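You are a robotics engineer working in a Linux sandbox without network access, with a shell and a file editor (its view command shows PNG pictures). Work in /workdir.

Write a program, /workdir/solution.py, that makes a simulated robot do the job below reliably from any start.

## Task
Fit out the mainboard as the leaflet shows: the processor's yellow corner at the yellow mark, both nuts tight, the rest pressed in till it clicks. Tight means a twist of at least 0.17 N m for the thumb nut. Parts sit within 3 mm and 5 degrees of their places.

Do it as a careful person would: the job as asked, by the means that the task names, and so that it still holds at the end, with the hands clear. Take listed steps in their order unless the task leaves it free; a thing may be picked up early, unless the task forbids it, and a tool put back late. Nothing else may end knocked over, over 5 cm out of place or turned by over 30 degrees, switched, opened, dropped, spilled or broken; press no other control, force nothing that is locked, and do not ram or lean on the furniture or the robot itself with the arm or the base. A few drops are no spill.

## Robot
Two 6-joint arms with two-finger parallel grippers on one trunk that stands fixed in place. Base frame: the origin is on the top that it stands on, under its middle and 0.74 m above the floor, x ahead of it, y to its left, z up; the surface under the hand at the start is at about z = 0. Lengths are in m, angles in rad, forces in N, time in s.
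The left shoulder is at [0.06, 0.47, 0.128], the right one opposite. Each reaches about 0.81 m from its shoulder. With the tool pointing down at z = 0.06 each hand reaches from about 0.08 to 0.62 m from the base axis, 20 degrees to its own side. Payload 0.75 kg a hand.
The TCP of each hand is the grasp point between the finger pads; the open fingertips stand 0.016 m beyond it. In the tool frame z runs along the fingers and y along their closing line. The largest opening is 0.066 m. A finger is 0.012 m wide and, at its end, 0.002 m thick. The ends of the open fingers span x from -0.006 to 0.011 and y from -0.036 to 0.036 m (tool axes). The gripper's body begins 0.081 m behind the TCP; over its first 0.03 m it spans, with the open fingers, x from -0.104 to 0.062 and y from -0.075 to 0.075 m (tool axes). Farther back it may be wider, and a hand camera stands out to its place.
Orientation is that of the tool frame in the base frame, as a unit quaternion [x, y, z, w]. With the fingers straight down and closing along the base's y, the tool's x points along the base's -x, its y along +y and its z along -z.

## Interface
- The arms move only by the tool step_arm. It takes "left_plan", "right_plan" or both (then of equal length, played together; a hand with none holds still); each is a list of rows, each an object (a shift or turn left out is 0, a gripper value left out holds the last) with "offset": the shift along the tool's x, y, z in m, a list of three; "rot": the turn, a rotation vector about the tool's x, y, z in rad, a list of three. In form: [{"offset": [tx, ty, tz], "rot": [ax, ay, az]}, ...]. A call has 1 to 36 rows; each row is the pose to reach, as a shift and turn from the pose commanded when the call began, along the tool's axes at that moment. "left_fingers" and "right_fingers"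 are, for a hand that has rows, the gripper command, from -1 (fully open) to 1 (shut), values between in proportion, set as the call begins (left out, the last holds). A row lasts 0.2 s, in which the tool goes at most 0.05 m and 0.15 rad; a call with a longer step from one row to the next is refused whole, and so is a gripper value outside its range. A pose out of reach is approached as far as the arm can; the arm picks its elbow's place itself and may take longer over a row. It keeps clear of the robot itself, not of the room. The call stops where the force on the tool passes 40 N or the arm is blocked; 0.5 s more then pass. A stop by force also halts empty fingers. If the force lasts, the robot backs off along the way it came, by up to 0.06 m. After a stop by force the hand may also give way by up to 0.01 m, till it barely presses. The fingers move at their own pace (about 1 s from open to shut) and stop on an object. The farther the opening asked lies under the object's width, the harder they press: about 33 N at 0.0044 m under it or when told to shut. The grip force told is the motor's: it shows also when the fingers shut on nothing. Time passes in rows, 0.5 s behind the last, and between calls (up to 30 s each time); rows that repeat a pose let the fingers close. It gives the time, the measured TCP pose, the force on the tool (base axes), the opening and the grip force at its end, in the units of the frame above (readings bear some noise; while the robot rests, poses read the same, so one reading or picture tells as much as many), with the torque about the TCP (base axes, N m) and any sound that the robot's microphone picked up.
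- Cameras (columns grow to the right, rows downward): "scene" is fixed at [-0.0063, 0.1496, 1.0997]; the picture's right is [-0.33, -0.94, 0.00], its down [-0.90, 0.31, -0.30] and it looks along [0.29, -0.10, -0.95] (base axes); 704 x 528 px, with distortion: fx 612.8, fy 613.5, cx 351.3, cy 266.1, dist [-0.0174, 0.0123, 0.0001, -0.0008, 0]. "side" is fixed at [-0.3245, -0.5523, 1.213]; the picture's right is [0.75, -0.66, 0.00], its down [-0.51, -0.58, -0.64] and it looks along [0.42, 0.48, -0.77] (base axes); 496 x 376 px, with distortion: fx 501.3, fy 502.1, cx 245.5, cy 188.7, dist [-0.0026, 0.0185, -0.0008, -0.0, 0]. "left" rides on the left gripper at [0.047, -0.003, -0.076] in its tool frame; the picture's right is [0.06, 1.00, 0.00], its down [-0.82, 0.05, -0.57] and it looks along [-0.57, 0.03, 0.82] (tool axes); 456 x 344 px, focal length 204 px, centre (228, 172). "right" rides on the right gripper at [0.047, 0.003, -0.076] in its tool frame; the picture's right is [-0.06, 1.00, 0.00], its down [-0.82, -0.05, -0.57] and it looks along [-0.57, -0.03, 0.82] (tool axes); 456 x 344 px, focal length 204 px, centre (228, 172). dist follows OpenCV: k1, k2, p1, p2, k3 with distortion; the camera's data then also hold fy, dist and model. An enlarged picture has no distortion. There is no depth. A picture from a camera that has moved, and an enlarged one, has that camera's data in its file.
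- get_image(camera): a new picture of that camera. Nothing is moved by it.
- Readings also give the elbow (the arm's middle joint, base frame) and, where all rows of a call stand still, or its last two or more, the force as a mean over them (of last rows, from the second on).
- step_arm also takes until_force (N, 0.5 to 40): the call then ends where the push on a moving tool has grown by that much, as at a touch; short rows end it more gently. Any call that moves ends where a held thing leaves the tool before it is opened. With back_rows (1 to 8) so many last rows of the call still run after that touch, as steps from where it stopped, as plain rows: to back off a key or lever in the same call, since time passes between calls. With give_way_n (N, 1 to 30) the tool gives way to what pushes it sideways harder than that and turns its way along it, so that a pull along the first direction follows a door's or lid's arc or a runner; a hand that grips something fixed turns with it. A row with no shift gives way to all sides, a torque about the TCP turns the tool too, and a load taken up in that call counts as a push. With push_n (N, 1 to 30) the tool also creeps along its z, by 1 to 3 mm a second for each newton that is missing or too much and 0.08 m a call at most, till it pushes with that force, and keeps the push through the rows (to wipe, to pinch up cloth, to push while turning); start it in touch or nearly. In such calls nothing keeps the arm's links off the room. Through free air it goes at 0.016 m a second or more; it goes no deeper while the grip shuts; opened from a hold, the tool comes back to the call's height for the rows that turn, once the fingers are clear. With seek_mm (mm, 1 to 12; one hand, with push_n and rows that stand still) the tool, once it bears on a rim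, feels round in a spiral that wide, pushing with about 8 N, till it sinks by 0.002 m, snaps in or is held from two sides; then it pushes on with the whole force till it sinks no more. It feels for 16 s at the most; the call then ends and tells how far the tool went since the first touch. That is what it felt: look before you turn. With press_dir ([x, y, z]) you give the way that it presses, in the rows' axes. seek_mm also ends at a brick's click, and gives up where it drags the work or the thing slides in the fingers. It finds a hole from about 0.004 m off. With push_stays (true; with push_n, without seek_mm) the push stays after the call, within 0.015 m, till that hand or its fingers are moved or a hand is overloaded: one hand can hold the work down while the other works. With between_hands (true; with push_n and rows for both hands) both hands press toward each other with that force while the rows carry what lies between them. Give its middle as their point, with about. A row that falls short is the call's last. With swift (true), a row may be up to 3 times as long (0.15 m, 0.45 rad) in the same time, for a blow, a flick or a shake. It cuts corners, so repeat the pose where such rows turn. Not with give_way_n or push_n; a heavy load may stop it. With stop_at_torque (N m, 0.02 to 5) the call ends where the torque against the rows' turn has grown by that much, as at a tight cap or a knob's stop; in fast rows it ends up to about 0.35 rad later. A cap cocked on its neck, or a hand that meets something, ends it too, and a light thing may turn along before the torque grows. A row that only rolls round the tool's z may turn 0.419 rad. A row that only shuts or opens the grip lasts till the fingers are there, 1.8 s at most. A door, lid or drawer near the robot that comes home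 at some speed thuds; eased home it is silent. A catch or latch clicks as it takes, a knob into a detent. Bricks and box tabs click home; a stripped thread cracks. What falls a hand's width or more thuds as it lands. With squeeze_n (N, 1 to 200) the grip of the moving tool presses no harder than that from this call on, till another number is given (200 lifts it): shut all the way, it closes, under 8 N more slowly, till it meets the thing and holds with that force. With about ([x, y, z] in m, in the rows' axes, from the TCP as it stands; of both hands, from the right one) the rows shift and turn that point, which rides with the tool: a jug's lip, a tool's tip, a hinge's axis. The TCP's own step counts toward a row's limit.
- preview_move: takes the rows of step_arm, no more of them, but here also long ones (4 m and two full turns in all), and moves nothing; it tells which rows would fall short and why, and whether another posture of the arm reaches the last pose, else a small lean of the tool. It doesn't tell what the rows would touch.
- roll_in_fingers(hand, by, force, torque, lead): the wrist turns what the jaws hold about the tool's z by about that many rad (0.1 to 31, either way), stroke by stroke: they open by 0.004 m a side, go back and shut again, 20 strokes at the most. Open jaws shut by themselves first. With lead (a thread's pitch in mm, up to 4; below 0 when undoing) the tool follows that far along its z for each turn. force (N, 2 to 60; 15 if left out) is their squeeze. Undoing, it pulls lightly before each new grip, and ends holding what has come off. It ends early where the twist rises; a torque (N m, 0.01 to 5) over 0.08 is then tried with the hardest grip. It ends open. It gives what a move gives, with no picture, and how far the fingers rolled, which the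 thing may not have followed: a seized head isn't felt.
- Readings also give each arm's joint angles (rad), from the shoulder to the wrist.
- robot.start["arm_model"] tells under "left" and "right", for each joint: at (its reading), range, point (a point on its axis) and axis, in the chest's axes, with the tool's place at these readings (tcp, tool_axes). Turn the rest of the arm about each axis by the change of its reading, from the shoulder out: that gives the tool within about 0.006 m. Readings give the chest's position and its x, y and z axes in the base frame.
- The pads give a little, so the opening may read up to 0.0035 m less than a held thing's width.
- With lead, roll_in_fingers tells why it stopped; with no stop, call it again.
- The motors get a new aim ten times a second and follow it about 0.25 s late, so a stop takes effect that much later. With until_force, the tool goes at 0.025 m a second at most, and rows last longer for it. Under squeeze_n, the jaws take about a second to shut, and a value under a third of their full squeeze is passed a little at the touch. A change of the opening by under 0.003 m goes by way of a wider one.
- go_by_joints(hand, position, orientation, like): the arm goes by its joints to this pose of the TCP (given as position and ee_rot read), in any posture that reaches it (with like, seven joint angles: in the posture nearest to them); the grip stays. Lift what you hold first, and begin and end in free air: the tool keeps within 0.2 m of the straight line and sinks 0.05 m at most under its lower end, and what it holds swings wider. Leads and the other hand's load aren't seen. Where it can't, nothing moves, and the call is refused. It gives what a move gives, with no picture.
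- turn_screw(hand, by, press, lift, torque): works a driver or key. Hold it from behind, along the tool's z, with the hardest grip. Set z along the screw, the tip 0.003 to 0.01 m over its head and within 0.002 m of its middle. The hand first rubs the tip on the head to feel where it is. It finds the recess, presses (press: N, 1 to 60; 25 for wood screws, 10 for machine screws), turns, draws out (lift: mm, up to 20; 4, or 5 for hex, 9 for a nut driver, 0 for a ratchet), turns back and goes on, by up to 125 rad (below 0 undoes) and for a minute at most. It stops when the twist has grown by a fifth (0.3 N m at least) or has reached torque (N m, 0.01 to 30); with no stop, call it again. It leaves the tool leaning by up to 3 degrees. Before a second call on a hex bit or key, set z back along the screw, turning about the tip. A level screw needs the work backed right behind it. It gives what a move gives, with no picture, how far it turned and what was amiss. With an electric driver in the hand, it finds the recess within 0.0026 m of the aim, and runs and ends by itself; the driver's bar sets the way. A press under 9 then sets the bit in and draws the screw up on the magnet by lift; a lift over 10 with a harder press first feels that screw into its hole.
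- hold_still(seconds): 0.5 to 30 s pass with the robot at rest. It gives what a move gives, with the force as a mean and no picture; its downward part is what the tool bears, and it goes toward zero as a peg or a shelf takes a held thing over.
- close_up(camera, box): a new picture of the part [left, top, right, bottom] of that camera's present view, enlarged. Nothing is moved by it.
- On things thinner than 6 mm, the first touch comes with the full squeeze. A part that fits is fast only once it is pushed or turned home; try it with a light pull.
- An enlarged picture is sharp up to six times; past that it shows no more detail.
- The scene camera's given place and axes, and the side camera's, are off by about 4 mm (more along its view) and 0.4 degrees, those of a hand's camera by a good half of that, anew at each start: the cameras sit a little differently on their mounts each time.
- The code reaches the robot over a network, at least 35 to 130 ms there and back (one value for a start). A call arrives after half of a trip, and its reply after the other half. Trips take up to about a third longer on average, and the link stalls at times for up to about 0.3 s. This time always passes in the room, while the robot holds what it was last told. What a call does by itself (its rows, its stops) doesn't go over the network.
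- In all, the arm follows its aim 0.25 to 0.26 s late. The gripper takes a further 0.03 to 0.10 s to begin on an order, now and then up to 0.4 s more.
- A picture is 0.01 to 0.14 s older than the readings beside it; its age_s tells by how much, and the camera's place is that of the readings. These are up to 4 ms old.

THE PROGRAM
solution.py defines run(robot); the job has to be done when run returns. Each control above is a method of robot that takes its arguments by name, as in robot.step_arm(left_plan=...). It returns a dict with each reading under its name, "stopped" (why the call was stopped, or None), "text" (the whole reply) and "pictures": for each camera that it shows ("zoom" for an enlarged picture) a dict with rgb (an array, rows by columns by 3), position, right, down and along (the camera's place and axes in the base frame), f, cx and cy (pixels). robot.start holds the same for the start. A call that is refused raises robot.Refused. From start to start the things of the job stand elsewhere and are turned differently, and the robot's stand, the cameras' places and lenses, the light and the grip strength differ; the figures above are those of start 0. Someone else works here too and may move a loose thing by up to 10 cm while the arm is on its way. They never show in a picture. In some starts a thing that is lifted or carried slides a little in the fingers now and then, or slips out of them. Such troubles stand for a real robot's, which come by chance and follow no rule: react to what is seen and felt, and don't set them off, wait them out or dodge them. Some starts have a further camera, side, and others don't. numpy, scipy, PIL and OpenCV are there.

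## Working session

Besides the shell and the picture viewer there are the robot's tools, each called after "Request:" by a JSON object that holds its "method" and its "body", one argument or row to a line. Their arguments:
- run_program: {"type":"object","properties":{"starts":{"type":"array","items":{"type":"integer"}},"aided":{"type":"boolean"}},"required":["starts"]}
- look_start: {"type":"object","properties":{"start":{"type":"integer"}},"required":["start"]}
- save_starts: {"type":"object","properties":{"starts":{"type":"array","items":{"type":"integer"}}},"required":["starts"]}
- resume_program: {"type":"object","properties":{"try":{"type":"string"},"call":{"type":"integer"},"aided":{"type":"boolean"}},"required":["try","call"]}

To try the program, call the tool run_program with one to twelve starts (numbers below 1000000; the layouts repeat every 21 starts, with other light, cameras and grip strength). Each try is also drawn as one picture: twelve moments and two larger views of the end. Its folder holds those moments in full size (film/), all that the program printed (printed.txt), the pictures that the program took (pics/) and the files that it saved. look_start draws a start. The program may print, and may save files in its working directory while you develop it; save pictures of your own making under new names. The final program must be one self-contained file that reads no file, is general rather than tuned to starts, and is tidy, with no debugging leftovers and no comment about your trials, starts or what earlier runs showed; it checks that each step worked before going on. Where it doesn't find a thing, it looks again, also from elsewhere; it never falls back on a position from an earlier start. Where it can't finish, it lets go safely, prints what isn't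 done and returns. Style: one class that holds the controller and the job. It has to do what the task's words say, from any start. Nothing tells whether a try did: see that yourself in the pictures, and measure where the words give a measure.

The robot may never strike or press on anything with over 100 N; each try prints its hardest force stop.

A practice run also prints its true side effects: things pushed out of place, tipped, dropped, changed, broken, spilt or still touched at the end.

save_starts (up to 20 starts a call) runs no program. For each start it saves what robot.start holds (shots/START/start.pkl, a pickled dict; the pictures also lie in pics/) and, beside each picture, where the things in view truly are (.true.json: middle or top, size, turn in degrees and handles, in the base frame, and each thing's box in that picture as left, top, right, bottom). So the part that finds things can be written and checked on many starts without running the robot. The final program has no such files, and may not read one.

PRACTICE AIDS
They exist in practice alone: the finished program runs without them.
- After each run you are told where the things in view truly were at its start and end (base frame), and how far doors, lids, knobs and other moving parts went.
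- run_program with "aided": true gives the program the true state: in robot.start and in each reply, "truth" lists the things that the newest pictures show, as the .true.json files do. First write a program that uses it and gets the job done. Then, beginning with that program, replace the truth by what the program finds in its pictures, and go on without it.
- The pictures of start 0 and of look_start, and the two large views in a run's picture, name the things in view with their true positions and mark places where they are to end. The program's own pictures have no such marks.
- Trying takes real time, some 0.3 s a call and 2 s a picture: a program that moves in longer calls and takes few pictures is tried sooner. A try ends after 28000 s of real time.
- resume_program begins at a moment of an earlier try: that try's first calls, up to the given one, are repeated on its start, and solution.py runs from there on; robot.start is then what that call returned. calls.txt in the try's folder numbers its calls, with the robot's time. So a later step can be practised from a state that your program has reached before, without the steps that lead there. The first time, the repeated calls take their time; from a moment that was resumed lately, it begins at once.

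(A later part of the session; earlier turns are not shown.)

Request:
{"method": "run_program", "body": {
  "starts": [125,133,138,121,115,123,127,129,131,146,137,149]
}}

```text
start 125: the program ran to its end; ended at 2098 s after 1267 calls; force stops 0; side effects: none; picture: runs/049_start125/film.png
truly, at the start (base frame, m): mainboard test rig middle [0.33, 0.17, 0.026], turned -90.0 degrees; processor middle [0.274, 0.363, 0.017], turned -118.0 degrees; processor cooler middle [0.123, 0.234, 0.021], turned 154.0 degrees; thumb nut middle [0.368, 0.318, 0.008], turned 94.0 degrees; thumb nut middle [0.465, 0.356, 0.008], turned -128.0 degrees; cooler fan middle [0.376, 0.429, 0.008], turned 50.0 degrees; memory module middle [0.332, -0.024, 0.028], turned -107.0 degrees; memory module middle [0.32, -0.062, 0.028], turned -107.0 degrees; network card middle [0.281, 0.036, 0.017], turned 174.0 degrees; sound card middle [0.142, -0.101, 0.015], turned 68.0 degrees; chip heat sink middle [0.262, 0.466, 0.008], turned -78.0 degrees; boot stick middle [0.31, -0.097, 0.029], turned -107.0 degrees; beeper middle [0.257, 0.306, 0.007], turned 159.0 degrees; card holder middle [0.294, -0.044, 0.008], turned -107.0 degrees; ball top middle [0.33, -0.175, 0.016], turned -90.0 degrees; small orange button middle [0.395, -0.185, 0.015], turned -90.0 degrees
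truly, at the end (base frame, m): mainboard test rig middle [0.33, 0.17, 0.026], turned -90.0 degrees; processor middle [0.352, 0.192, 0.026], turned -90.0 degrees; processor cooler middle [0.351, 0.191, 0.05], turned -90.0 degrees; thumb nut middle [0.395, 0.192, 0.042], turned 64.0 degrees; thumb nut middle [0.309, 0.192, 0.042], turned -130.0 degrees; cooler fan middle [0.351, 0.191, 0.073], turned 90.0 degrees; memory module middle [0.348, 0.095, 0.039], turned -90.0 degrees; memory module middle [0.348, 0.125, 0.039], turned -90.0 degrees; network card middle [0.282, 0.207, 0.049], turned -90.0 degrees; sound card middle [0.254, 0.206, 0.049], turned -90.0 degrees; chip heat sink middle [0.261, 0.133, 0.029], turned 90.0 degrees; boot stick middle [0.262, 0.097, 0.046], turned -90.0 degrees; beeper middle [0.3, 0.149, 0.029], turned 131.0 degrees; address label middle [0.203, 0.645, 0.075], turned -90.0 degrees; label feeder middle [0.246, 0.645, 0.038], turned -90.0 degrees; switch box middle [0.045, 0.63, 0.009], turned -90.0 degrees
truly, parts that move: blue mailer right front ear turns from 90 (shut) to 0 (open) degrees: -0 at the start, -0 to -0 on the way, -0 at the end; blue mailer right inner wall turns from 90 (shut) to 0 (open) degrees: -0 at the start, -0 to -0 on the way, -0 at the end
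The processor is in.
The cooler is in.
The first nut took a twist of up to 0.66 N m.
The first nut is in.
The second nut took a twist of up to 0.38 N m.
The second nut is in.
The beeper is in.
The fan is in.
The first memory module is in.
The second memory module is in.
The sound card is in.
Setback with the network card: it does not sit in its place.
Setback with the network card: there is no room for the fingers round it.
The network card is in.
The heat sink is in.
The boot stick is in.
The beeper is in.
The fan is in.
The first memory module is in.
The second memory module is in.
Setback with the sound card: it does not sit in its place.
The sound card is in.
The mainboard is fitted out.

start 133: the program ran to its end; ended at 1497 s after 940 calls; force stops 0; side effects: none; picture: runs/049_start133/film.png
truly, at the start (base frame, m): mainboard test rig middle [0.33, 0.17, 0.026], turned -90.0 degrees; processor middle [0.303, 0.368, 0.017], turned -126.0 degrees; processor cooler middle [0.137, 0.108, 0.021], turned 42.0 degrees; thumb nut middle [0.383, 0.35, 0.008], turned -132.0 degrees; thumb nut middle [0.293, 0.428, 0.008], turned 119.0 degrees; cooler fan middle [0.497, 0.454, 0.008], turned -167.0 degrees; memory module middle [0.412, -0.016, 0.028], turned -91.0 degrees; memory module middle [0.411, -0.056, 0.028], turned -91.0 degrees; network card middle [0.222, -0.09, 0.006], turned -120.0 degrees; sound card middle [0.461, 0.095, 0.011], turned -80.0 degrees; chip heat sink middle [0.174, 0.339, 0.008], turned 6.0 degrees; boot stick middle [0.41, -0.092, 0.029], turned -91.0 degrees; beeper middle [0.474, 0.179, 0.007], turned -134.0 degrees; arcade stick case middle [0.33, -0.44, 0.026], turned -90.0 degrees; leaflet middle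 [0.629, -0.44, 0.133], turned -90.0 degrees; shaft sleeve middle [0.395, -0.25, 0.016], turned -90.0 degrees
truly, at the end (base frame, m): mainboard test rig middle [0.33, 0.17, 0.026], turned -90.0 degrees; processor middle [0.352, 0.192, 0.026], turned -90.0 degrees; processor cooler middle [0.351, 0.191, 0.05], turned 90.0 degrees; thumb nut middle [0.395, 0.192, 0.042], turned -154.0 degrees; thumb nut middle [0.309, 0.192, 0.042], turned 98.0 degrees; cooler fan middle [0.351, 0.191, 0.073], turned 90.0 degrees; memory module middle [0.348, 0.125, 0.039], turned -90.0 degrees; memory module middle [0.348, 0.095, 0.039], turned -90.0 degrees; network card middle [0.282, 0.207, 0.049], turned -90.0 degrees; sound card middle [0.254, 0.206, 0.049], turned -90.0 degrees; chip heat sink middle [0.261, 0.133, 0.029], turned 90.0 degrees; boot stick middle [0.262, 0.096, 0.046], turned 90.0 degrees; beeper middle [0.3, 0.149, 0.029], turned -133.0 degrees; address label middle [0.203, 0.645, 0.075], turned -90.0 degrees; label feeder middle [0.246, 0.645, 0.038], turned -90.0 degrees; switch box middle [0.045, 0.63, 0.009], turned -90.0 degrees
Setback with the processor: the arm was stopped on its way.
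The processor is in.
The cooler is in.
The first nut took a twist of up to 0.34 N m.
The first nut is in.
The second nut took a twist of up to 0.49 N m.
The second nut is in.
The beeper is in.
The fan is in.
The first memory module is in.
The second memory module is in.
The network card is in.
The sound card is in.
Setback with the heat sink: it is not where it was seen.
The heat sink is in.
The boot stick is in.
The mainboard is fitted out.

start 138: the program ran to its end; ended at 1069 s after 699 calls; force stops 0; side effects: none; picture: runs/049_start138/film.png
truly, at the start (base frame, m): mainboard test rig middle [0.347, 0.144, 0.026], turned 2.0 degrees; processor middle [0.186, 0.354, 0.017], turned -63.0 degrees; processor cooler middle [0.298, 0.417, 0.021], turned -86.0 degrees; thumb nut middle [0.36, 0.319, 0.008], turned 170.0 degrees; thumb nut middle [0.458, 0.347, 0.008], turned 109.0 degrees; cooler fan middle [0.45, 0.473, 0.008], turned -121.0 degrees; memory module middle [0.378, -0.014, 0.028], turned -88.0 degrees; memory module middle [0.379, -0.053, 0.028], turned -88.0 degrees; network card middle [0.197, 0.183, 0.006], turned -90.0 degrees; sound card middle [0.249, -0.047, 0.038], turned -88.0 degrees; chip heat sink middle [0.269, 0.497, 0.008], turned 0.0 degrees; boot stick middle [0.38, -0.089, 0.029], turned -88.0 degrees; beeper middle [0.243, 0.33, 0.007], turned -40.0 degrees; arcade stick case middle [0.33, -0.44, 0.026], turned -90.0 degrees; leaflet middle [0.629, -0.44, 0.133], turned -90.0 degrees; shaft sleeve middle [0.395, -0.25, 0.016], turned -90.0 degrees
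truly, at the end (base frame, m): mainboard test rig middle [0.347, 0.144, 0.026], turned 2.0 degrees; processor middle [0.324, 0.165, 0.026], turned 2.0 degrees; processor cooler middle [0.324, 0.164, 0.05], turned -177.0 degrees; thumb nut middle [0.326, 0.122, 0.042], turned 62.0 degrees; thumb nut middle [0.323, 0.208, 0.042], turned 3.0 degrees; cooler fan middle [0.324, 0.164, 0.073], turned -177.0 degrees; memory module middle [0.421, 0.164, 0.039], turned 2.0 degrees; memory module middle [0.391, 0.163, 0.039], turned 2.0 degrees; network card middle [0.312, 0.095, 0.049], turned 2.0 degrees; sound card middle [0.313, 0.067, 0.049], turned 2.0 degrees; chip heat sink middle [0.386, 0.076, 0.029], turned 2.0 degrees; boot stick middle [0.422, 0.079, 0.045], turned 2.0 degrees; beeper middle [0.369, 0.115, 0.029], turned -52.0 degrees; address label middle [0.203, 0.645, 0.075], turned -90.0 degrees; label feeder middle [0.246, 0.645, 0.038], turned -90.0 degrees; switch box middle [0.045, 0.63, 0.009], turned -90.0 degrees
The processor is in.
The cooler is in.
The first nut took a twist of up to 0.47 N m.
The first nut is in.
The second nut took a twist of up to 0.49 N m.
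The second nut is in.
The beeper is in.
The fan is in.
The first memory module is in.
The second memory module is in.
The sound card is in.
The network card is in.
The heat sink is in.
The boot stick is in.
The mainboard is fitted out.

start 121: the program ran to its end; ended at 1317 s after 824 calls; force stops 0; side effects: none; picture: runs/049_start121/film.png
truly, at the start (base frame, m): mainboard test rig middle [0.264, 0.17, 0.026], turned 173.0 degrees; processor middle [0.254, 0.336, 0.017], turned -89.0 degrees; processor cooler middle [0.439, 0.1, 0.021], turned -12.0 degrees; thumb nut middle [0.327, 0.378, 0.008], turned -54.0 degrees; thumb nut middle [0.421, 0.453, 0.008], turned 97.0 degrees; cooler fan middle [0.248, 0.458, 0.008], turned 164.0 degrees; memory module middle [0.376, -0.044, 0.028], turned -96.0 degrees; memory module middle [0.373, -0.083, 0.028], turned -96.0 degrees; network card middle [0.284, -0.064, 0.038], turned -96.0 degrees; sound card middle [0.188, -0.043, 0.006], turned -130.0 degrees; chip heat sink middle [0.441, 0.277, 0.008], turned 22.0 degrees; boot stick middle [0.369, -0.119, 0.029], turned -96.0 degrees; beeper middle [0.363, 0.506, 0.007], turned -97.0 degrees; arcade stick case middle [0.33, -0.44, 0.026], turned -90.0 degrees; leaflet middle [0.629, -0.44, 0.133], turned -90.0 degrees; shaft sleeve middle [0.395, -0.25, 0.016], turned -90.0 degrees
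truly, at the end (base frame, m): mainboard test rig middle [0.265, 0.169, 0.026], turned 173.0 degrees; processor middle [0.284, 0.145, 0.026], turned 173.0 degrees; processor cooler middle [0.284, 0.146, 0.05], turned -7.0 degrees; thumb nut middle [0.289, 0.188, 0.042], turned -142.0 degrees; thumb nut middle [0.279, 0.102, 0.042], turned -35.0 degrees; cooler fan middle [0.284, 0.146, 0.073], turned 83.0 degrees; memory module middle [0.188, 0.16, 0.039], turned 173.0 degrees; memory module middle [0.218, 0.157, 0.039], turned 173.0 degrees; network card middle [0.307, 0.213, 0.049], turned 173.0 degrees; sound card middle [0.31, 0.241, 0.049], turned 173.0 degrees; chip heat sink middle [0.236, 0.242, 0.029], turned 173.0 degrees; boot stick middle [0.2, 0.245, 0.045], turned 173.0 degrees; beeper middle [0.247, 0.202, 0.029], turned -167.0 degrees; address label middle [0.203, 0.645, 0.075], turned -90.0 degrees; label feeder middle [0.246, 0.645, 0.038], turned -90.0 degrees; switch box middle [0.045, 0.63, 0.009], turned -90.0 degrees
Setback with the processor: it has slipped out of the fingers.
The processor is in.
The cooler is in.
The first nut took a twist of up to 0.43 N m.
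The first nut is in.
The second nut took a twist of up to 0.30 N m.
The second nut is in.
The beeper is in.
Setback with the fan: it is not where it was seen.
The fan is in.
The first memory module is in.
The second memory module is in.
The network card is in.
The sound card is in.
The heat sink is in.
The boot stick is in.
The mainboard is fitted out.

start 115: the program ran to its end; ended at 1156 s after 689 calls; force stops 0; side effects: none; picture: runs/049_start115/film.png
truly, at the start (base frame, m): mainboard test rig middle [0.301, 0.174, 0.026], turned -78.0 degrees; processor middle [0.332, 0.373, 0.017], turned -94.0 degrees; processor cooler middle [0.092, 0.298, 0.021], turned 177.0 degrees; thumb nut middle [0.466, 0.284, 0.008], turned 34.0 degrees; thumb nut middle [0.596, 0.43, 0.008], turned 19.0 degrees; cooler fan middle [0.449, 0.356, 0.008], turned -8.0 degrees; memory module middle [0.376, -0.029, 0.028], turned -85.0 degrees; memory module middle [0.379, -0.069, 0.028], turned -85.0 degrees; network card middle [0.486, -0.117, 0.014], turned -144.0 degrees; sound card middle [0.161, -0.038, 0.006], turned -35.0 degrees; chip heat sink middle [0.211, 0.414, 0.008], turned -56.0 degrees; boot stick middle [0.382, -0.104, 0.029], turned -85.0 degrees; beeper middle [0.369, 0.421, 0.007], turned 140.0 degrees; arcade stick case middle [0.33, -0.44, 0.026], turned -90.0 degrees; leaflet middle [0.629, -0.44, 0.133], turned -90.0 degrees; shaft sleeve middle [0.395, -0.25, 0.016], turned -90.0 degrees
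truly, at the end (base frame, m): mainboard test rig middle [0.301, 0.174, 0.026], turned -79.0 degrees; processor middle [0.318, 0.2, 0.026], turned -78.0 degrees; processor cooler middle [0.317, 0.2, 0.05], turned -77.0 degrees; thumb nut middle [0.36, 0.209, 0.042], turned 54.0 degrees; thumb nut middle [0.276, 0.192, 0.042], turned 116.0 degrees; cooler fan middle [0.317, 0.2, 0.073], turned -77.0 degrees; memory module middle [0.328, 0.134, 0.039], turned -79.0 degrees; memory module middle [0.334, 0.104, 0.039], turned -79.0 degrees; network card middle [0.247, 0.201, 0.049], turned -79.0 degrees; sound card middle [0.219, 0.195, 0.049], turned -79.0 degrees; chip heat sink middle [0.241, 0.124, 0.029], turned 102.0 degrees; boot stick middle [0.249, 0.09, 0.045], turned -79.0 degrees; beeper middle [0.276, 0.148, 0.029], turned 90.0 degrees; address label middle [0.203, 0.645, 0.075], turned -90.0 degrees; label feeder middle [0.246, 0.645, 0.038], turned -90.0 degrees; arcade stick case middle [0.33, -0.44, 0.026], turned -90.0 degrees
The processor is in.
The cooler is in.
The first nut took a twist of up to 0.41 N m.
The first nut is in.
The second nut took a twist of up to 0.41 N m.
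The second nut is in.
The beeper is in.
The fan is in.
The first memory module is in.
The second memory module is in.
The network card is in.
The sound card is in.
The heat sink is in.
The boot stick is in.
The mainboard is fitted out.

start 123: the program ran to its end; ended at 1298 s after 827 calls; force stops 0; side effects: none; picture: runs/049_start123/film.png
truly, at the start (base frame, m): mainboard test rig middle [0.355, 0.174, 0.026], turned -95.0 degrees; processor middle [0.198, 0.255, 0.017], turned -100.0 degrees; processor cooler middle [0.234, 0.488, 0.021], turned 98.0 degrees; thumb nut middle [0.4, 0.315, 0.008], turned -167.0 degrees; thumb nut middle [0.47, 0.361, 0.008], turned 25.0 degrees; cooler fan middle [0.344, 0.44, 0.008], turned 153.0 degrees; memory module middle [0.39, -0.02, 0.028], turned -84.0 degrees; memory module middle [0.395, -0.06, 0.028], turned -84.0 degrees; network card middle [0.141, -0.006, 0.006], turned 24.0 degrees; sound card middle [0.233, -0.151, 0.006], turned -6.0 degrees; chip heat sink middle [0.307, 0.318, 0.008], turned -100.0 degrees; boot stick middle [0.399, -0.095, 0.029], turned -84.0 degrees; beeper middle [0.093, 0.318, 0.007], turned 13.0 degrees; card holder middle [0.364, -0.053, 0.008], turned -84.0 degrees; ball top middle [0.33, -0.175, 0.016], turned -90.0 degrees; small orange button middle [0.395, -0.185, 0.015], turned -90.0 degrees
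truly, at the end (base frame, m): mainboard test rig middle [0.355, 0.173, 0.026], turned -95.0 degrees; processor middle [0.379, 0.193, 0.026], turned -94.0 degrees; processor cooler middle [0.378, 0.194, 0.05], turned 87.0 degrees; thumb nut middle [0.336, 0.197, 0.042], turned -176.0 degrees; thumb nut middle [0.422, 0.19, 0.042], turned -32.0 degrees; cooler fan middle [0.378, 0.194, 0.073], turned 177.0 degrees; memory module middle [0.37, 0.127, 0.039], turned -95.0 degrees; memory module middle [0.368, 0.097, 0.039], turned -95.0 degrees; network card middle [0.31, 0.214, 0.049], turned -95.0 degrees; sound card middle [0.283, 0.216, 0.049], turned -95.0 degrees; chip heat sink middle [0.284, 0.142, 0.029], turned 86.0 degrees; boot stick middle [0.282, 0.106, 0.045], turned 86.0 degrees; beeper middle [0.324, 0.155, 0.029], turned 70.0 degrees; address label middle [0.203, 0.645, 0.075], turned -90.0 degrees; label feeder middle [0.246, 0.645, 0.038], turned -90.0 degrees; switch box middle [0.045, 0.63, 0.009], turned -90.0 degrees
The processor is in.
The cooler is in.
The first nut took a twist of up to 0.44 N m.
The first nut is in.
The second nut took a twist of up to 0.60 N m.
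The second nut is in.
The beeper is in.
The fan is in.
The first memory module is in.
The second memory module is in.
The sound card is in.
The network card is in.
The heat sink is in.
The boot stick is in.
The mainboard is fitted out.

start 127: the program ran to its end; ended at 1375 s after 807 calls; force stops 0; side effects: none; picture: runs/049_start127/film.png
truly, at the start (base frame, m): mainboard test rig middle [0.33, 0.17, 0.026], turned -90.0 degrees; processor middle [0.263, 0.34, 0.017], turned -93.0 degrees; processor cooler middle [0.394, 0.34, 0.021], turned -103.0 degrees; thumb nut middle [0.474, 0.154, 0.008], turned 32.0 degrees; thumb nut middle [0.485, 0.304, 0.008], turned 173.0 degrees; cooler fan middle [0.203, 0.409, 0.008], turned -85.0 degrees; memory module middle [0.396, -0.02, 0.028], turned -105.0 degrees; memory module middle [0.385, -0.059, 0.028], turned -105.0 degrees; network card middle [0.142, 0.024, 0.006], turned -178.0 degrees; sound card middle [0.168, 0.132, 0.006], turned -122.0 degrees; chip heat sink middle [0.166, 0.285, 0.008], turned -179.0 degrees; boot stick middle [0.376, -0.094, 0.029], turned -105.0 degrees; beeper middle [0.313, 0.427, 0.007], turned -63.0 degrees; arcade stick case middle [0.33, -0.44, 0.026], turned -90.0 degrees; leaflet middle [0.629, -0.44, 0.133], turned -90.0 degrees; shaft sleeve middle [0.395, -0.25, 0.016], turned -90.0 degrees
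truly, at the end (base frame, m): mainboard test rig middle [0.33, 0.17, 0.026], turned -90.0 degrees; processor middle [0.352, 0.192, 0.026], turned -90.0 degrees; processor cooler middle [0.351, 0.191, 0.05], turned -90.0 degrees; thumb nut middle [0.395, 0.192, 0.042], turned 15.0 degrees; thumb nut middle [0.309, 0.192, 0.042], turned 165.0 degrees; cooler fan middle [0.351, 0.191, 0.073], turned -90.0 degrees; memory module middle [0.348, 0.125, 0.039], turned -90.0 degrees; memory module middle [0.349, 0.095, 0.039], turned -90.0 degrees; network card middle [0.282, 0.206, 0.049], turned -90.0 degrees; sound card middle [0.254, 0.207, 0.049], turned -90.0 degrees; chip heat sink middle [0.261, 0.133, 0.029], turned 90.0 degrees; boot stick middle [0.262, 0.097, 0.045], turned 90.0 degrees; beeper middle [0.3, 0.149, 0.029], turned -123.0 degrees; address label middle [0.203, 0.645, 0.075], turned -90.0 degrees; label feeder middle [0.246, 0.645, 0.038], turned -90.0 degrees; switch box middle [0.045, 0.63, 0.009], turned -90.0 degrees
The processor is in.
The cooler is in.
The first nut took a twist of up to 0.46 N m.
The first nut is in.
The second nut took a twist of up to 0.51 N m.
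The second nut is in.
The beeper is in.
The fan is in.
The first memory module is in.
The second memory module is in.
The network card is in.
Setback with the sound card: it does not sit in its place.
The sound card is in.
Setback with the heat sink: it is not where it was seen.
The heat sink is in.
The boot stick is in.
The mainboard is fitted out.

start 129: the program ran to its end; ended at 1331 s after 797 calls; force stops 0; side effects: none; picture: runs/049_start129/film.png
truly, at the start (base frame, m): mainboard test rig middle [0.33, 0.17, 0.026], turned -90.0 degrees; processor middle [0.302, 0.313, 0.017], turned -83.0 degrees; processor cooler middle [0.423, 0.39, 0.021], turned -162.0 degrees; thumb nut middle [0.476, 0.238, 0.008], turned 64.0 degrees; thumb nut middle [0.349, 0.382, 0.008], turned -25.0 degrees; cooler fan middle [0.242, 0.461, 0.008], turned -138.0 degrees; memory module middle [0.41, -0.007, 0.028], turned -88.0 degrees; memory module middle [0.411, -0.047, 0.028], turned -88.0 degrees; network card middle [0.168, 0.196, 0.006], turned 171.0 degrees; sound card middle [0.153, 0.03, 0.006], turned 33.0 degrees; chip heat sink middle [0.135, 0.302, 0.008], turned 111.0 degrees; boot stick middle [0.413, -0.083, 0.029], turned -88.0 degrees; beeper middle [0.48, 0.167, 0.007], turned 155.0 degrees; card holder middle [0.381, -0.038, 0.008], turned -88.0 degrees; ball top middle [0.33, -0.175, 0.016], turned -90.0 degrees; small orange button middle [0.395, -0.185, 0.015], turned -90.0 degrees
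truly, at the end (base frame, m): mainboard test rig middle [0.33, 0.17, 0.026], turned -90.0 degrees; processor middle [0.352, 0.192, 0.026], turned -90.0 degrees; processor cooler middle [0.351, 0.191, 0.05], turned 90.0 degrees; thumb nut middle [0.395, 0.192, 0.042], turned 63.0 degrees; thumb nut middle [0.309, 0.192, 0.042], turned -35.0 degrees; cooler fan middle [0.351, 0.191, 0.073], turned -90.0 degrees; memory module middle [0.348, 0.125, 0.039], turned -90.0 degrees; memory module middle [0.349, 0.095, 0.039], turned -90.0 degrees; network card middle [0.282, 0.206, 0.049], turned -90.0 degrees; sound card middle [0.254, 0.206, 0.05], turned -90.0 degrees; chip heat sink middle [0.261, 0.133, 0.029], turned -90.0 degrees; boot stick middle [0.262, 0.097, 0.045], turned 90.0 degrees; beeper middle [0.3, 0.149, 0.029], turned 157.0 degrees; address label middle [0.203, 0.645, 0.075], turned -90.0 degrees; label feeder middle [0.246, 0.645, 0.038], turned -90.0 degrees; switch box middle [0.045, 0.63, 0.009], turned -90.0 degrees
The processor is in.
The cooler is in.
The first nut took a twist of up to 0.44 N m.
The first nut is in.
The second nut took a twist of up to 0.57 N m.
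The second nut is in.
The beeper is in.
The fan is in.
The first memory module is in.
The second memory module is in.
The sound card is in.
The network card is in.
The heat sink is in.
The boot stick is in.
The mainboard is fitted out.

start 131: the program ran to its end; ended at 1347 s after 887 calls; force stops 0; side effects: none; picture: runs/049_start131/film.png
truly, at the start (base frame, m): mainboard test rig middle [0.372, 0.17, 0.026], turned -77.0 degrees; processor middle [0.18, 0.249, 0.017], turned -107.0 degrees; processor cooler middle [0.363, 0.351, 0.021], turned -99.0 degrees; thumb nut middle [0.449, 0.381, 0.008], turned 161.0 degrees; thumb nut middle [0.421, 0.456, 0.008], turned -41.0 degrees; cooler fan middle [0.291, 0.485, 0.008], turned -71.0 degrees; memory module middle [0.377, -0.023, 0.028], turned -80.0 degrees; memory module middle [0.384, -0.062, 0.028], turned -80.0 degrees; network card middle [0.188, -0.09, 0.006], turned 28.0 degrees; sound card middle [0.149, -0.028, 0.006], turned 20.0 degrees; chip heat sink middle [0.547, 0.476, 0.008], turned -88.0 degrees; boot stick middle [0.39, -0.097, 0.029], turned -80.0 degrees; beeper middle [0.512, 0.382, 0.007], turned 86.0 degrees; card holder middle [0.353, -0.057, 0.008], turned -80.0 degrees; ball top middle [0.33, -0.175, 0.016], turned -90.0 degrees; small orange button middle [0.395, -0.185, 0.015], turned -90.0 degrees
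truly, at the end (base frame, m): mainboard test rig middle [0.372, 0.17, 0.026], turned -77.0 degrees; processor middle [0.389, 0.197, 0.026], turned -77.0 degrees; processor cooler middle [0.388, 0.195, 0.05], turned -77.0 degrees; thumb nut middle [0.43, 0.206, 0.042], turned 139.0 degrees; thumb nut middle [0.347, 0.187, 0.042], turned -67.0 degrees; cooler fan middle [0.388, 0.195, 0.073], turned -167.0 degrees; memory module middle [0.4, 0.13, 0.039], turned -77.0 degrees; memory module middle [0.406, 0.101, 0.039], turned -77.0 degrees; network card middle [0.317, 0.195, 0.05], turned -77.0 degrees; sound card middle [0.29, 0.189, 0.05], turned -77.0 degrees; chip heat sink middle [0.313, 0.119, 0.029], turned 103.0 degrees; boot stick middle [0.322, 0.084, 0.045], turned -78.0 degrees; beeper middle [0.347, 0.143, 0.029], turned 22.0 degrees; address label middle [0.203, 0.645, 0.075], turned -90.0 degrees; label feeder middle [0.246, 0.645, 0.038], turned -90.0 degrees; switch box middle [0.045, 0.63, 0.009], turned -90.0 degrees
The processor is in.
The cooler is in.
The first nut took a twist of up to 0.39 N m.
The first nut is in.
The second nut took a twist of up to 0.52 N m.
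The second nut is in.
The beeper is in.
The fan is in.
The first memory module is in.
The second memory module is in.
The network card is in.
The sound card is in.
Setback with the heat sink: it is not where it was seen.
The heat sink is in.
The boot stick is in.
The mainboard is fitted out.

start 146: the program ran to its end; ended at 1439 s after 919 calls; force stops 0; side effects: none; picture: runs/049_start146/film.png
truly, at the start (base frame, m): mainboard test rig middle [0.33, 0.17, 0.026], turned -90.0 degrees; processor middle [0.274, 0.363, 0.017], turned -118.0 degrees; processor cooler middle [0.123, 0.234, 0.021], turned 154.0 degrees; thumb nut middle [0.367, 0.318, 0.008], turned 94.0 degrees; thumb nut middle [0.465, 0.356, 0.008], turned -128.0 degrees; cooler fan middle [0.375, 0.429, 0.008], turned 50.0 degrees; memory module middle [0.332, -0.024, 0.028], turned -107.0 degrees; memory module middle [0.32, -0.062, 0.028], turned -107.0 degrees; network card middle [0.281, 0.036, 0.017], turned 174.0 degrees; sound card middle [0.142, -0.101, 0.015], turned 68.0 degrees; chip heat sink middle [0.262, 0.466, 0.008], turned -78.0 degrees; boot stick middle [0.31, -0.097, 0.029], turned -107.0 degrees; beeper middle [0.257, 0.306, 0.007], turned 159.0 degrees; card holder middle [0.294, -0.044, 0.008], turned -107.0 degrees; ball top middle [0.33, -0.175, 0.016], turned -90.0 degrees; small orange button middle [0.395, -0.185, 0.015], turned -90.0 degrees
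truly, at the end (base frame, m): mainboard test rig middle [0.33, 0.17, 0.026], turned -90.0 degrees; processor middle [0.352, 0.192, 0.026], turned -90.0 degrees; processor cooler middle [0.351, 0.192, 0.05], turned -89.0 degrees; thumb nut middle [0.395, 0.192, 0.042], turned 70.0 degrees; thumb nut middle [0.309, 0.192, 0.042], turned -161.0 degrees; cooler fan middle [0.351, 0.192, 0.073], turned 1.0 degrees; memory module middle [0.348, 0.095, 0.039], turned -90.0 degrees; memory module middle [0.348, 0.125, 0.039], turned -90.0 degrees; network card middle [0.282, 0.206, 0.05], turned -90.0 degrees; sound card middle [0.254, 0.206, 0.049], turned -90.0 degrees; chip heat sink middle [0.261, 0.133, 0.029], turned 90.0 degrees; boot stick middle [0.262, 0.099, 0.046], turned -89.0 degrees; beeper middle [0.3, 0.149, 0.029], turned 130.0 degrees; address label middle [0.203, 0.645, 0.075], turned -90.0 degrees; label feeder middle [0.246, 0.645, 0.038], turned -90.0 degrees; arcade stick case middle [0.33, -0.44, 0.026], turned -90.0 degrees
truly, parts that move: blue mailer right inner wall turns from 90 (shut) to 0 (open) degrees: -0 at the start, -0 to -0 on the way, -0 at the end; blue mailer right front ear turns from 90 (shut) to 0 (open) degrees: -0 at the start, -0 to -0 on the way, -0 at the end
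The processor is in.
The cooler is in.
The first nut took a twist of up to 0.38 N m.
The first nut is in.
The second nut took a twist of up to 0.46 N m.
The second nut is in.
The beeper is in.
The fan is in.
The first memory module is in.
The second memory module is in.
The sound card is in.
The network card is in.
The heat sink is in.
The boot stick is in.
The mainboard is fitted out.

start 137: the program ran to its end; ended at 1257 s after 821 calls; force stops 0; side effects: none; picture: runs/049_start137/film.png
truly, at the start (base frame, m): mainboard test rig middle [0.349, 0.174, 0.026], turned 98.0 degrees; processor middle [0.168, 0.261, 0.017], turned -126.0 degrees; processor cooler middle [0.369, 0.349, 0.021], turned -73.0 degrees; thumb nut middle [0.489, 0.429, 0.008], turned -157.0 degrees; thumb nut middle [0.366, 0.435, 0.008], turned 180.0 degrees; cooler fan middle [0.161, 0.354, 0.008], turned -100.0 degrees; memory module middle [0.393, 0.007, 0.028], turned -84.0 degrees; memory module middle [0.397, -0.033, 0.028], turned -84.0 degrees; network card middle [0.166, -0.024, 0.006], turned -10.0 degrees; sound card middle [0.243, -0.123, 0.006], turned -46.0 degrees; chip heat sink middle [0.492, 0.334, 0.008], turned -106.0 degrees; boot stick middle [0.401, -0.069, 0.029], turned -84.0 degrees; beeper middle [0.245, 0.405, 0.007], turned 142.0 degrees; arcade stick case middle [0.33, -0.44, 0.026], turned -90.0 degrees; leaflet middle [0.629, -0.44, 0.133], turned -90.0 degrees; shaft sleeve middle [0.395, -0.25, 0.016], turned -90.0 degrees
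truly, at the end (base frame, m): mainboard test rig middle [0.35, 0.174, 0.026], turned 98.0 degrees; processor middle [0.331, 0.149, 0.026], turned 98.0 degrees; processor cooler middle [0.332, 0.15, 0.05], turned -82.0 degrees; thumb nut middle [0.373, 0.155, 0.042], turned 179.0 degrees; thumb nut middle [0.288, 0.143, 0.042], turned 153.0 degrees; cooler fan middle [0.332, 0.15, 0.073], turned -172.0 degrees; memory module middle [0.325, 0.216, 0.039], turned 98.0 degrees; memory module middle [0.321, 0.246, 0.039], turned 98.0 degrees; network card middle [0.402, 0.144, 0.05], turned 98.0 degrees; sound card middle [0.43, 0.147, 0.049], turned 98.0 degrees; chip heat sink middle [0.413, 0.22, 0.029], turned -82.0 degrees; boot stick middle [0.407, 0.256, 0.045], turned -83.0 degrees; beeper middle [0.376, 0.199, 0.029], turned 120.0 degrees; address label middle [0.203, 0.645, 0.075], turned -90.0 degrees; label feeder middle [0.246, 0.645, 0.038], turned -90.0 degrees; switch box middle [0.045, 0.63, 0.009], turned -90.0 degrees
The processor is in.
The cooler is in.
The first nut took a twist of up to 0.45 N m.
The first nut is in.
The second nut took a twist of up to 0.42 N m.
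The second nut is in.
The beeper is in.
The fan is in.
The first memory module is in.
The second memory module is in.
The sound card is in.
The network card is in.
The heat sink is in.
The boot stick is in.
The mainboard is fitted out.

start 149: the program ran to its end; ended at 2405 s after 1741 calls; force stops 2, the hardest at 40 N; side effects: none; picture: runs/049_start149/film.png
truly, at the start (base frame, m): mainboard test rig middle [0.366, 0.165, 0.026], turned -87.0 degrees; processor middle [0.219, 0.239, 0.017], turned -92.0 degrees; processor cooler middle [0.573, 0.448, 0.021], turned 55.0 degrees; thumb nut middle [0.393, 0.373, 0.008], turned 54.0 degrees; thumb nut middle [0.36, 0.465, 0.008], turned -25.0 degrees; cooler fan middle [0.129, 0.242, 0.008], turned -78.0 degrees; memory module middle [0.392, -0.045, 0.028], turned -92.0 degrees; memory module middle [0.391, -0.085, 0.028], turned -92.0 degrees; network card middle [0.188, 0.104, 0.006], turned 86.0 degrees; sound card middle [0.167, -0.033, 0.006], turned 89.0 degrees; chip heat sink middle [0.278, 0.37, 0.008], turned 92.0 degrees; boot stick middle [0.39, -0.121, 0.029], turned -92.0 degrees; beeper middle [0.448, 0.397, 0.007], turned 153.0 degrees; card holder middle [0.361, -0.074, 0.008], turned -92.0 degrees; ball top middle [0.33, -0.175, 0.016], turned -90.0 degrees; small orange button middle [0.395, -0.185, 0.015], turned -90.0 degrees
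truly, at the end (base frame, m): mainboard test rig middle [0.366, 0.165, 0.026], turned -87.0 degrees; processor middle [0.387, 0.188, 0.026], turned -86.0 degrees; processor cooler middle [0.386, 0.188, 0.05], turned 95.0 degrees; thumb nut middle [0.344, 0.185, 0.042], turned 57.0 degrees; thumb nut middle [0.43, 0.19, 0.042], turned -53.0 degrees; cooler fan middle [0.386, 0.188, 0.073], turned -85.0 degrees; memory module middle [0.387, 0.121, 0.039], turned -87.0 degrees; memory module middle [0.388, 0.091, 0.039], turned -87.0 degrees; network card middle [0.316, 0.198, 0.049], turned -87.0 degrees; sound card middle [0.288, 0.196, 0.049], turned -87.0 degrees; chip heat sink middle [0.3, 0.124, 0.029], turned -87.0 degrees; boot stick middle [0.303, 0.088, 0.046], turned -88.0 degrees; beeper middle [0.338, 0.142, 0.029], turned 110.0 degrees; address label middle [0.203, 0.645, 0.075], turned -90.0 degrees; label feeder middle [0.246, 0.645, 0.038], turned -90.0 degrees; arcade stick case middle [0.33, -0.44, 0.026], turned -90.0 degrees
The processor is in.
Setback with the cooler: something is in the fingers' way.
Setback with the cooler: something is in the fingers' way.
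Setback with the cooler: it does not go in.
The cooler is in.
The first nut took a twist of up to 0.48 N m.
The first nut is in.
The second nut took a twist of up to 0.64 N m.
The second nut is in.
The beeper is in.
The fan is in.
Setback with the first memory module: it does not go in.
The first memory module is in.
The second memory module is in.
Setback with the sound card: it does not go in.
The sound card is in.
The network card is in.
The heat sink is in.
The boot stick is in.
The mainboard is fitted out.
```

```bash
cd /workdir; cat /tmp/ends.py; cp /tmp/ends.txt /tmp/ends_v2.txt; cat > /tmp/ends.txt <<'E'
125 .33 .17 -90 | .352 .192 .026 -90 | .351 .191 .05 -90 | .395 .192 .042 64 | .309 .192 .042 -130 | .351 .191 .073 90 | .348 .095 .039 -90 | .348 .125 .039 -90 | .282 .207 .049 -90 | .254 .206 .049 -90 | .261 .133 .029 90 | .262 .097 .046 -90 | .3 .149 .029 131
133 .33 .17 -90 | .352 .192 .026 -90 | .351 .191 .05 90 | .395 .192 .042 -154 | .309 .192 .042 98 | .351 .191 .073 90 | .348 .125 .039 -90 | .348 .095 .039 -90 | .282 .207 .049 -90 | .254 .206 .049 -90 | .261 .133 .029 90 | .262 .096 .046 90 | .3 .149 .029 -133
138 .347 .144 2 | .324 .165 .026 2 | .324 .164 .05 -177 | .326 .122 .042 62 | .323 .208 .042 3 | .324 .164 .073 -177 | .421 .164 .039 2 | .391 .163 .039 2 | .312 .095 .049 2 | .313 .067 .049 2 | .386 .076 .029 2 | .422 .079 .045 2 | .369 .115 .029 -52
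121 .265 .169 173 | .284 .145 .026 173 | .284 .146 .05 -7 | .289 .188 .042 -142 | .279 .102 .042 -35 | .284 .146 .073 83 | .188 .16 .039 173 | .218 .157 .039 173 | .307 .213 .049 173 | .31 .241 .049 173 | .236 .242 .029 173 | .2 .245 .045 173 | .247 .202 .029 -167
115 .301 .174 -79 | .318 .2 .026 -78 | .317 .2 .05 -77 | .36 .209 .042 54 | .276 .192 .042 116 | .317 .2 .073 -77 | .328 .134 .039 -79 | .334 .104 .039 -79 | .247 .201 .049 -79 | .219 .195 .049 -79 | .241 .124 .029 102 | .249 .09 .045 -79 | .276 .148 .029 90
123 .355 .173 -95 | .379 .193 .026 -94 | .378 .194 .05 87 | .336 .197 .042 -176 | .422 .19 .042 -32 | .378 .194 .073 177 | .37 .127 .039 -95 | .368 .097 .039 -95 | .31 .214 .049 -95 | .283 .216 .049 -95 | .284 .142 .029 86 | .282 .106 .045 86 | .324 .155 .029 70
127 .33 .17 -90 | .352 .192 .026 -90 | .351 .191 .05 -90 | .395 .192 .042 15 | .309 .192 .042 165 | .351 .191 .073 -90 | .348 .125 .039 -90 | .349 .095 .039 -90 | .282 .206 .049 -90 | .254 .207 .049 -90 | .261 .133 .029 90 | .262 .097 .045 90 | .3 .149 .029 -123
129 .33 .17 -90 | .352 .192 .026 -90 | .351 .191 .05 90 | .395 .192 .042 63 | .309 .192 .042 -35 | .351 .191 .073 -90 | .348 .125 .039 -90 | .349 .095 .039 -90 | .282 .206 .049 -90 | .254 .206 .05 -90 | .261 .133 .029 -90 | .262 .097 .045 90 | .3 .149 .029 157
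131 .372 .17 -77 | .389 .197 .026 -77 | .388 .195 .05 -77 | .43 .206 .042 139 | .347 .187 .042 -67 | .388 .195 .073 -167 | .4 .13 .039 -77 | .406 .101 .039 -77 | .317 .195 .05 -77 | .29 .189 .05 -77 | .313 .119 .029 103 | .322 .084 .045 -78 | .347 .143 .029 22
146 .33 .17 -90 | .352 .192 .026 -90 | .351 .192 .05 -89 | .395 .192 .042 70 | .309 .192 .042 -161 | .351 .192 .073 1 | .348 .095 .039 -90 | .348 .125 .039 -90 | .282 .206 .05 -90 | .254 .206 .049 -90 | .261 .133 .029 90 | .262 .099 .046 -89 | .3 .149 .029 130
137 .35 .174 98 | .331 .149 .026 98 | .332 .15 .05 -82 | .373 .155 .042 179 | .288 .143 .042 153 | .332 .15 .073 -172 | .325 .216 .039 98 | .321 .246 .039 98 | .402 .144 .05 98 | .43 .147 .049 98 | .413 .22 .029 -82 | .407 .256 .045 -83 | .376 .199 .029 120
149 .366 .165 -87 | .387 .188 .026 -86 | .386 .188 .05 95 | .344 .185 .042 57 | .43 .19 .042 -53 | .386 .188 .073 -85 | .387 .121 .039 -87 | .388 .091 .039 -87 | .316 .198 .049 -87 | .288 .196 .049 -87 | .3 .124 .029 -87 | .303 .088 .046 -88 | .338 .142 .029 110
E
python3 /tmp/ends.py; for s in 125 149 133 121 127; do echo == $s; ls runs/049_start$s | tr '\n' ' '; grep -n -i 'pop\|thud\|stopped\|left the tool\|crack' runs/049_start$s/calls.txt | cut -c1-220 | head -14; done; head -3 runs/049_start125/calls.txt; cat /tmp/sheet.py
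```

```text
import numpy as np,sys
S=[('cpu',[(-22,22)],26,360),('cooler',[(-22,22)],50.3,180),('nut',[(-22,65),(-22,-21)],42,0),('nut',[(-22,65),(-22,-21)],42,0),('fan',[(-22,22)],73,90),('ram',[(45,18),(75,18)],39,360),('ram',[(45,18),(75,18)],39,360),('net',[(-36,-48)],49,360),('snd',[(-36,-76)],49,360),('sink',[(37,-69)],29,180),('stick',[(73,-68)],46,180),('beeper',[(21,-30)],29,0)]
for l in open('/tmp/ends.txt'):
    p=[list(map(float,x.split())) for x in l.split('|')]; n,bx,by,a=p[0]; c,s=np.cos(np.radians(a)),np.sin(np.radians(a)); D=[];A=[]
    for (name,seats,z,sym),(x,y,zz,yaw) in zip(S,p[1:]):
        u=np.array([c*(x-bx)+s*(y-by),-s*(x-bx)+c*(y-by),zz])*1e3
        D.append((min(np.linalg.norm(u-(*q,z)) for q in seats),name)); A.append((abs((yaw-a+sym/2)%sym-sym/2) if sym else 0,name))
    print('%d worst %.1f mm (%s), %.0f deg (%s)'%(n,*max(D),*max(A)))
125 worst 1.4 mm (cooler), 0 deg (stick)
133 worst 1.4 mm (cooler), 0 deg (stick)
138 worst 1.3 mm (cooler), 1 deg (fan)
121 worst 1.6 mm (cooler), 0 deg (stick)
115 worst 1.4 mm (cooler), 2 deg (fan)
123 worst 1.6 mm (ram), 2 deg (fan)
127 worst 1.4 mm (cooler), 0 deg (stick)
129 worst 1.4 mm (cooler), 0 deg (stick)
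131 worst 1.5 mm (cooler), 1 deg (stick)
146 worst 2.0 mm (stick), 1 deg (stick)
137 worst 1.9 mm (snd), 1 deg (stick)
149 worst 1.2 mm (stick), 2 deg (fan)
== 125
calls.txt film film.png pics printed.txt solution.py == 149
calls.txt film film.png pics printed.txt solution.py == 133
calls.txt film film.png pics printed.txt solution.py == 121
calls.txt film film.png pics printed.txt solution.py == 127
calls.txt film film.png pics printed.txt solution.py 1 6.6 s step_arm
2 7.4 s go_by_joints
3 10.6 s step_arm
import sys, cv2, numpy as np, glob, os
run=sys.argv[1]; ids=sys.argv[2:]; W=int(os.environ.get('W',400)); C=int(os.environ.get('C',4))
if len(ids)==1 and '-' in ids[0]:
    a,b=map(int,ids[0].split('-')); ids=sorted(int(os.path.basename(f).split('_')[0]) for f in glob.glob(f'/workdir/runs/{run}/pics/*.png')); ids=[i for i in ids if a<=i<=b]
ims=[]
for i in ids:
    f=glob.glob(f'/workdir/runs/{run}/pics/{int(i):03d}_*.png')[0]; im=cv2.resize(cv2.imread(f),(W,W*3//4),interpolation=cv2.INTER_AREA); cv2.putText(im,str(i),(4,18),0,.6,(0,255,255),2); ims.append(im)
while len(ims)%C: ims.append(0*ims[0])
cv2.imwrite('/tmp/a.png',np.vstack([np.hstack(ims[k:k+C]) for k in range(0,len(ims),C)]))
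```

View /workdir/runs/049_start125/film.png

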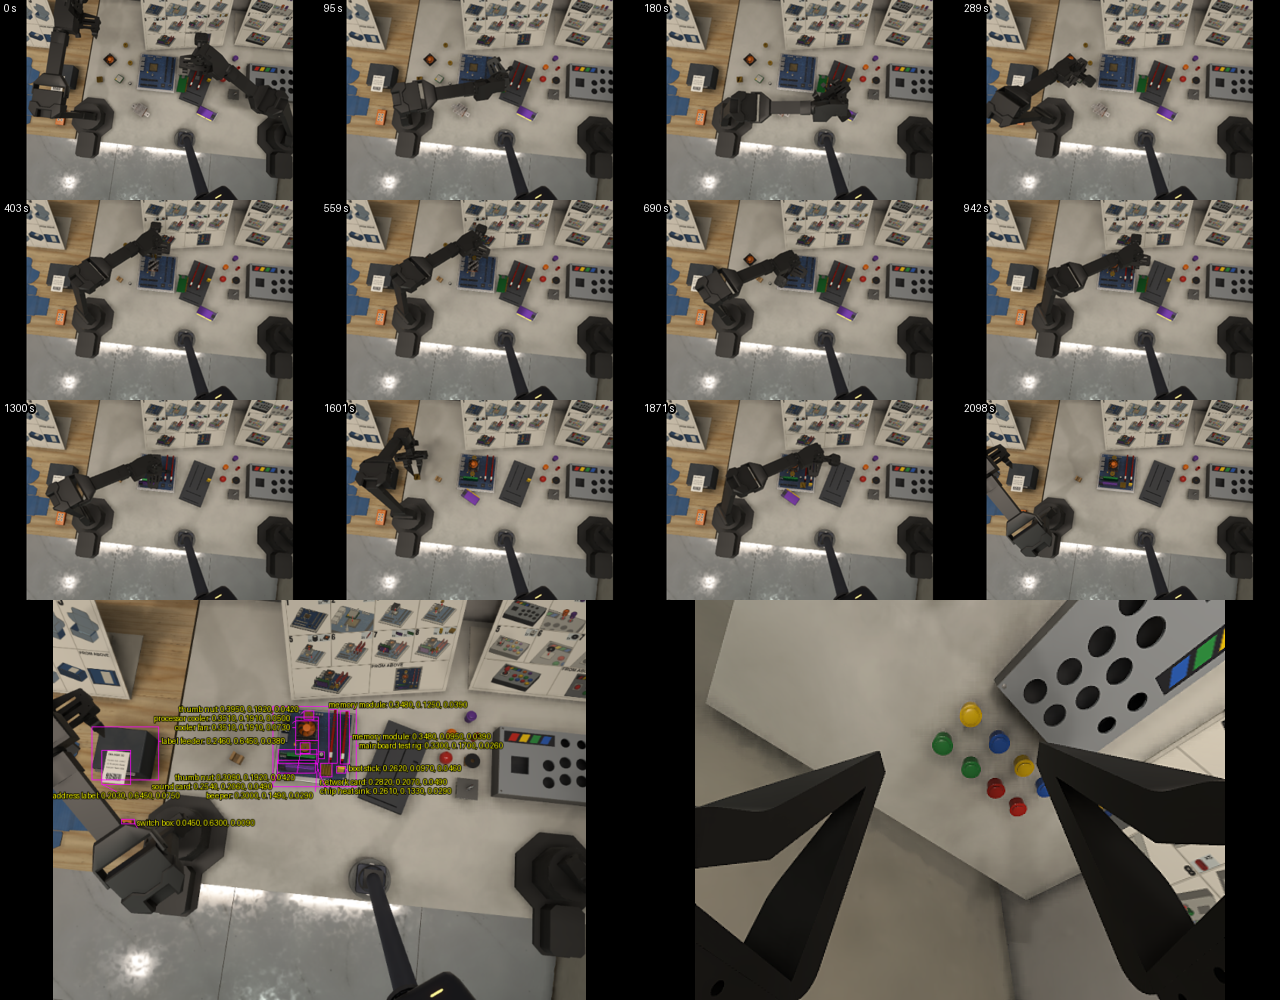

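```bash
cd /workdir; ls runs/049_start125/pics/*.png | wc -l; ls runs/049_start125/pics | head -4; python3 - <<'E'
L=[l.split() for l in open('/workdir/runs/049_start125/calls.txt')]
k=0; out=[]
for l in L:
    if l[3] in('close_up','get_image'):
        k+=1
        if 1130<float(l[1])<1560: out.append('%d:%s/%s'%(k,l[0],l[1].split('.')[0]))
print(' '.join(out))
E
```

```text
334
000_left.json
000_left.png
000_right.json
000_right.png
182:683/1132 183:688/1149 184:690/1151 185:699/1164 186:701/1171 187:703/1172 188:715/1197 189:716/1197 190:721/1202 191:722/1202 192:746/1236 193:747/1236 194:749/1242 195:761/1261 196:762/1261 197:764/1268 198:765/1268 199:767/1272 200:769/1281 201:771/1287 202:782/1316 203:784/1326 204:786/1335 205:788/1337 206:800/1363 207:802/1371 208:806/1388 209:808/1389 210:816/1404 211:819/1414 212:821/1416 213:832/1441 214:833/1441 215:838/1446 216:839/1446 217:850/1464 218:851/1464 219:856/1469 220:857/1470 221:869/1488 222:870/1488 223:875/1493 224:876/1493 225:896/1521 226:897/1521 227:902/1527 228:903/1527 229:919/1550 230:920/1550 231:924/1554 232:925/1554
```

```bash
cd /workdir; W=340 C=4 python3 /tmp/sheet.py 049_start125 188 190 191 192 193 194 195 196 197 198 199 200 201 202 203 205
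```

```text
Traceback (most recent call last):
  File "/tmp/sheet.py", line 7, in <module>
    f=glob.glob(f'/workdir/runs/{run}/pics/{int(i):03d}_*.png')[0]; im=cv2.resize(cv2.imread(f),(W,W*3//4),interpolation=cv2.INTER_AREA); cv2.putText(im,str(i),(4,18),0,.6,(0,255,255),2); ims.append(im)
      ~~~~~~~~~~~~~~~~~~~~~~~~~~~~~~~~~~~~~~~~~~~~~~~~~~~~~~~~~^^^
IndexError: list index out of range
```

View /tmp/a.png

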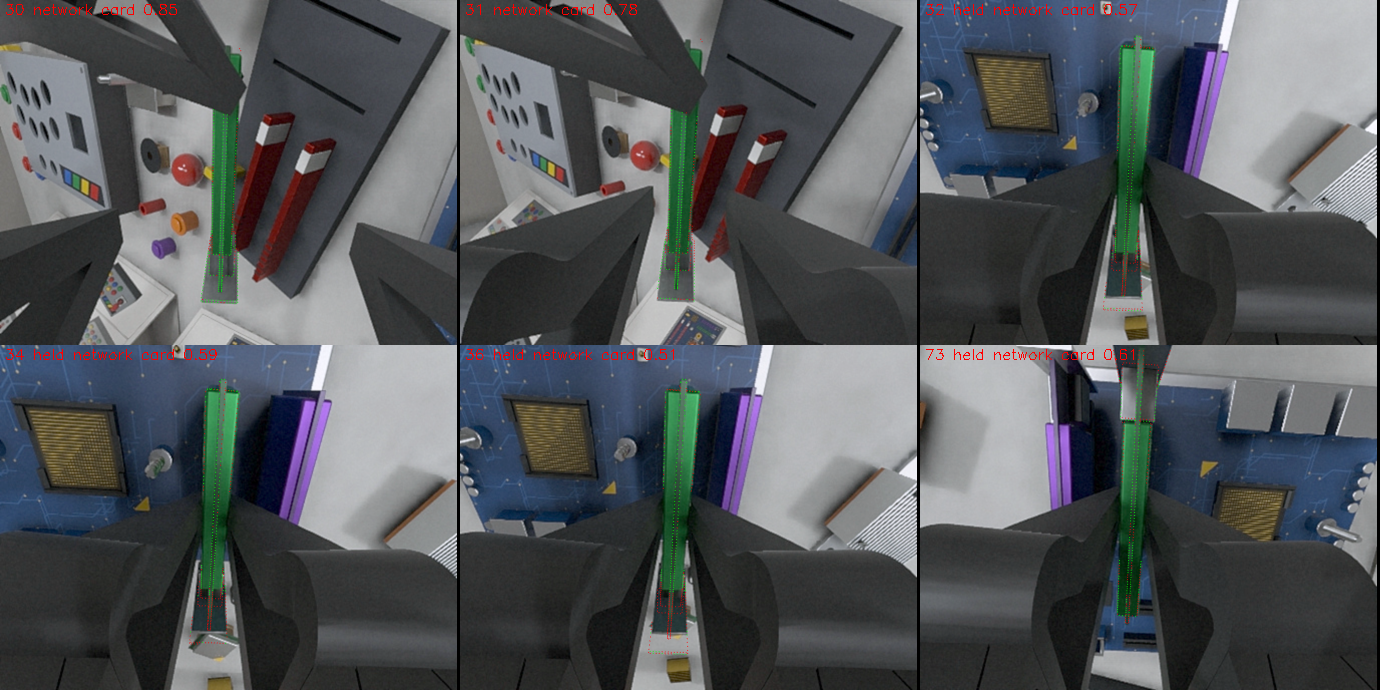

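```bash
cd /workdir; cat > /tmp/sh2.py <<'E'
import sys,glob,os,subprocess
run=sys.argv[1]
ids=sorted({int(os.path.basename(f).split('_')[0]) for f in glob.glob(f'/workdir/runs/{run}/pics/*.png')})
subprocess.run(['python3','/tmp/sheet.py',run]+[str(ids[int(k)]) for k in sys.argv[2:]])
print(len(ids),[ids[int(k)] for k in sys.argv[2:]])
E
W=340 C=4 python3 /tmp/sh2.py 049_start125 188 190 191 192 193 194 195 196 197 198 199 200 201 202 203 205
```

```text
331 [759, 765, 766, 791, 792, 794, 806, 807, 809, 810, 812, 814, 816, 828, 830, 834]
```

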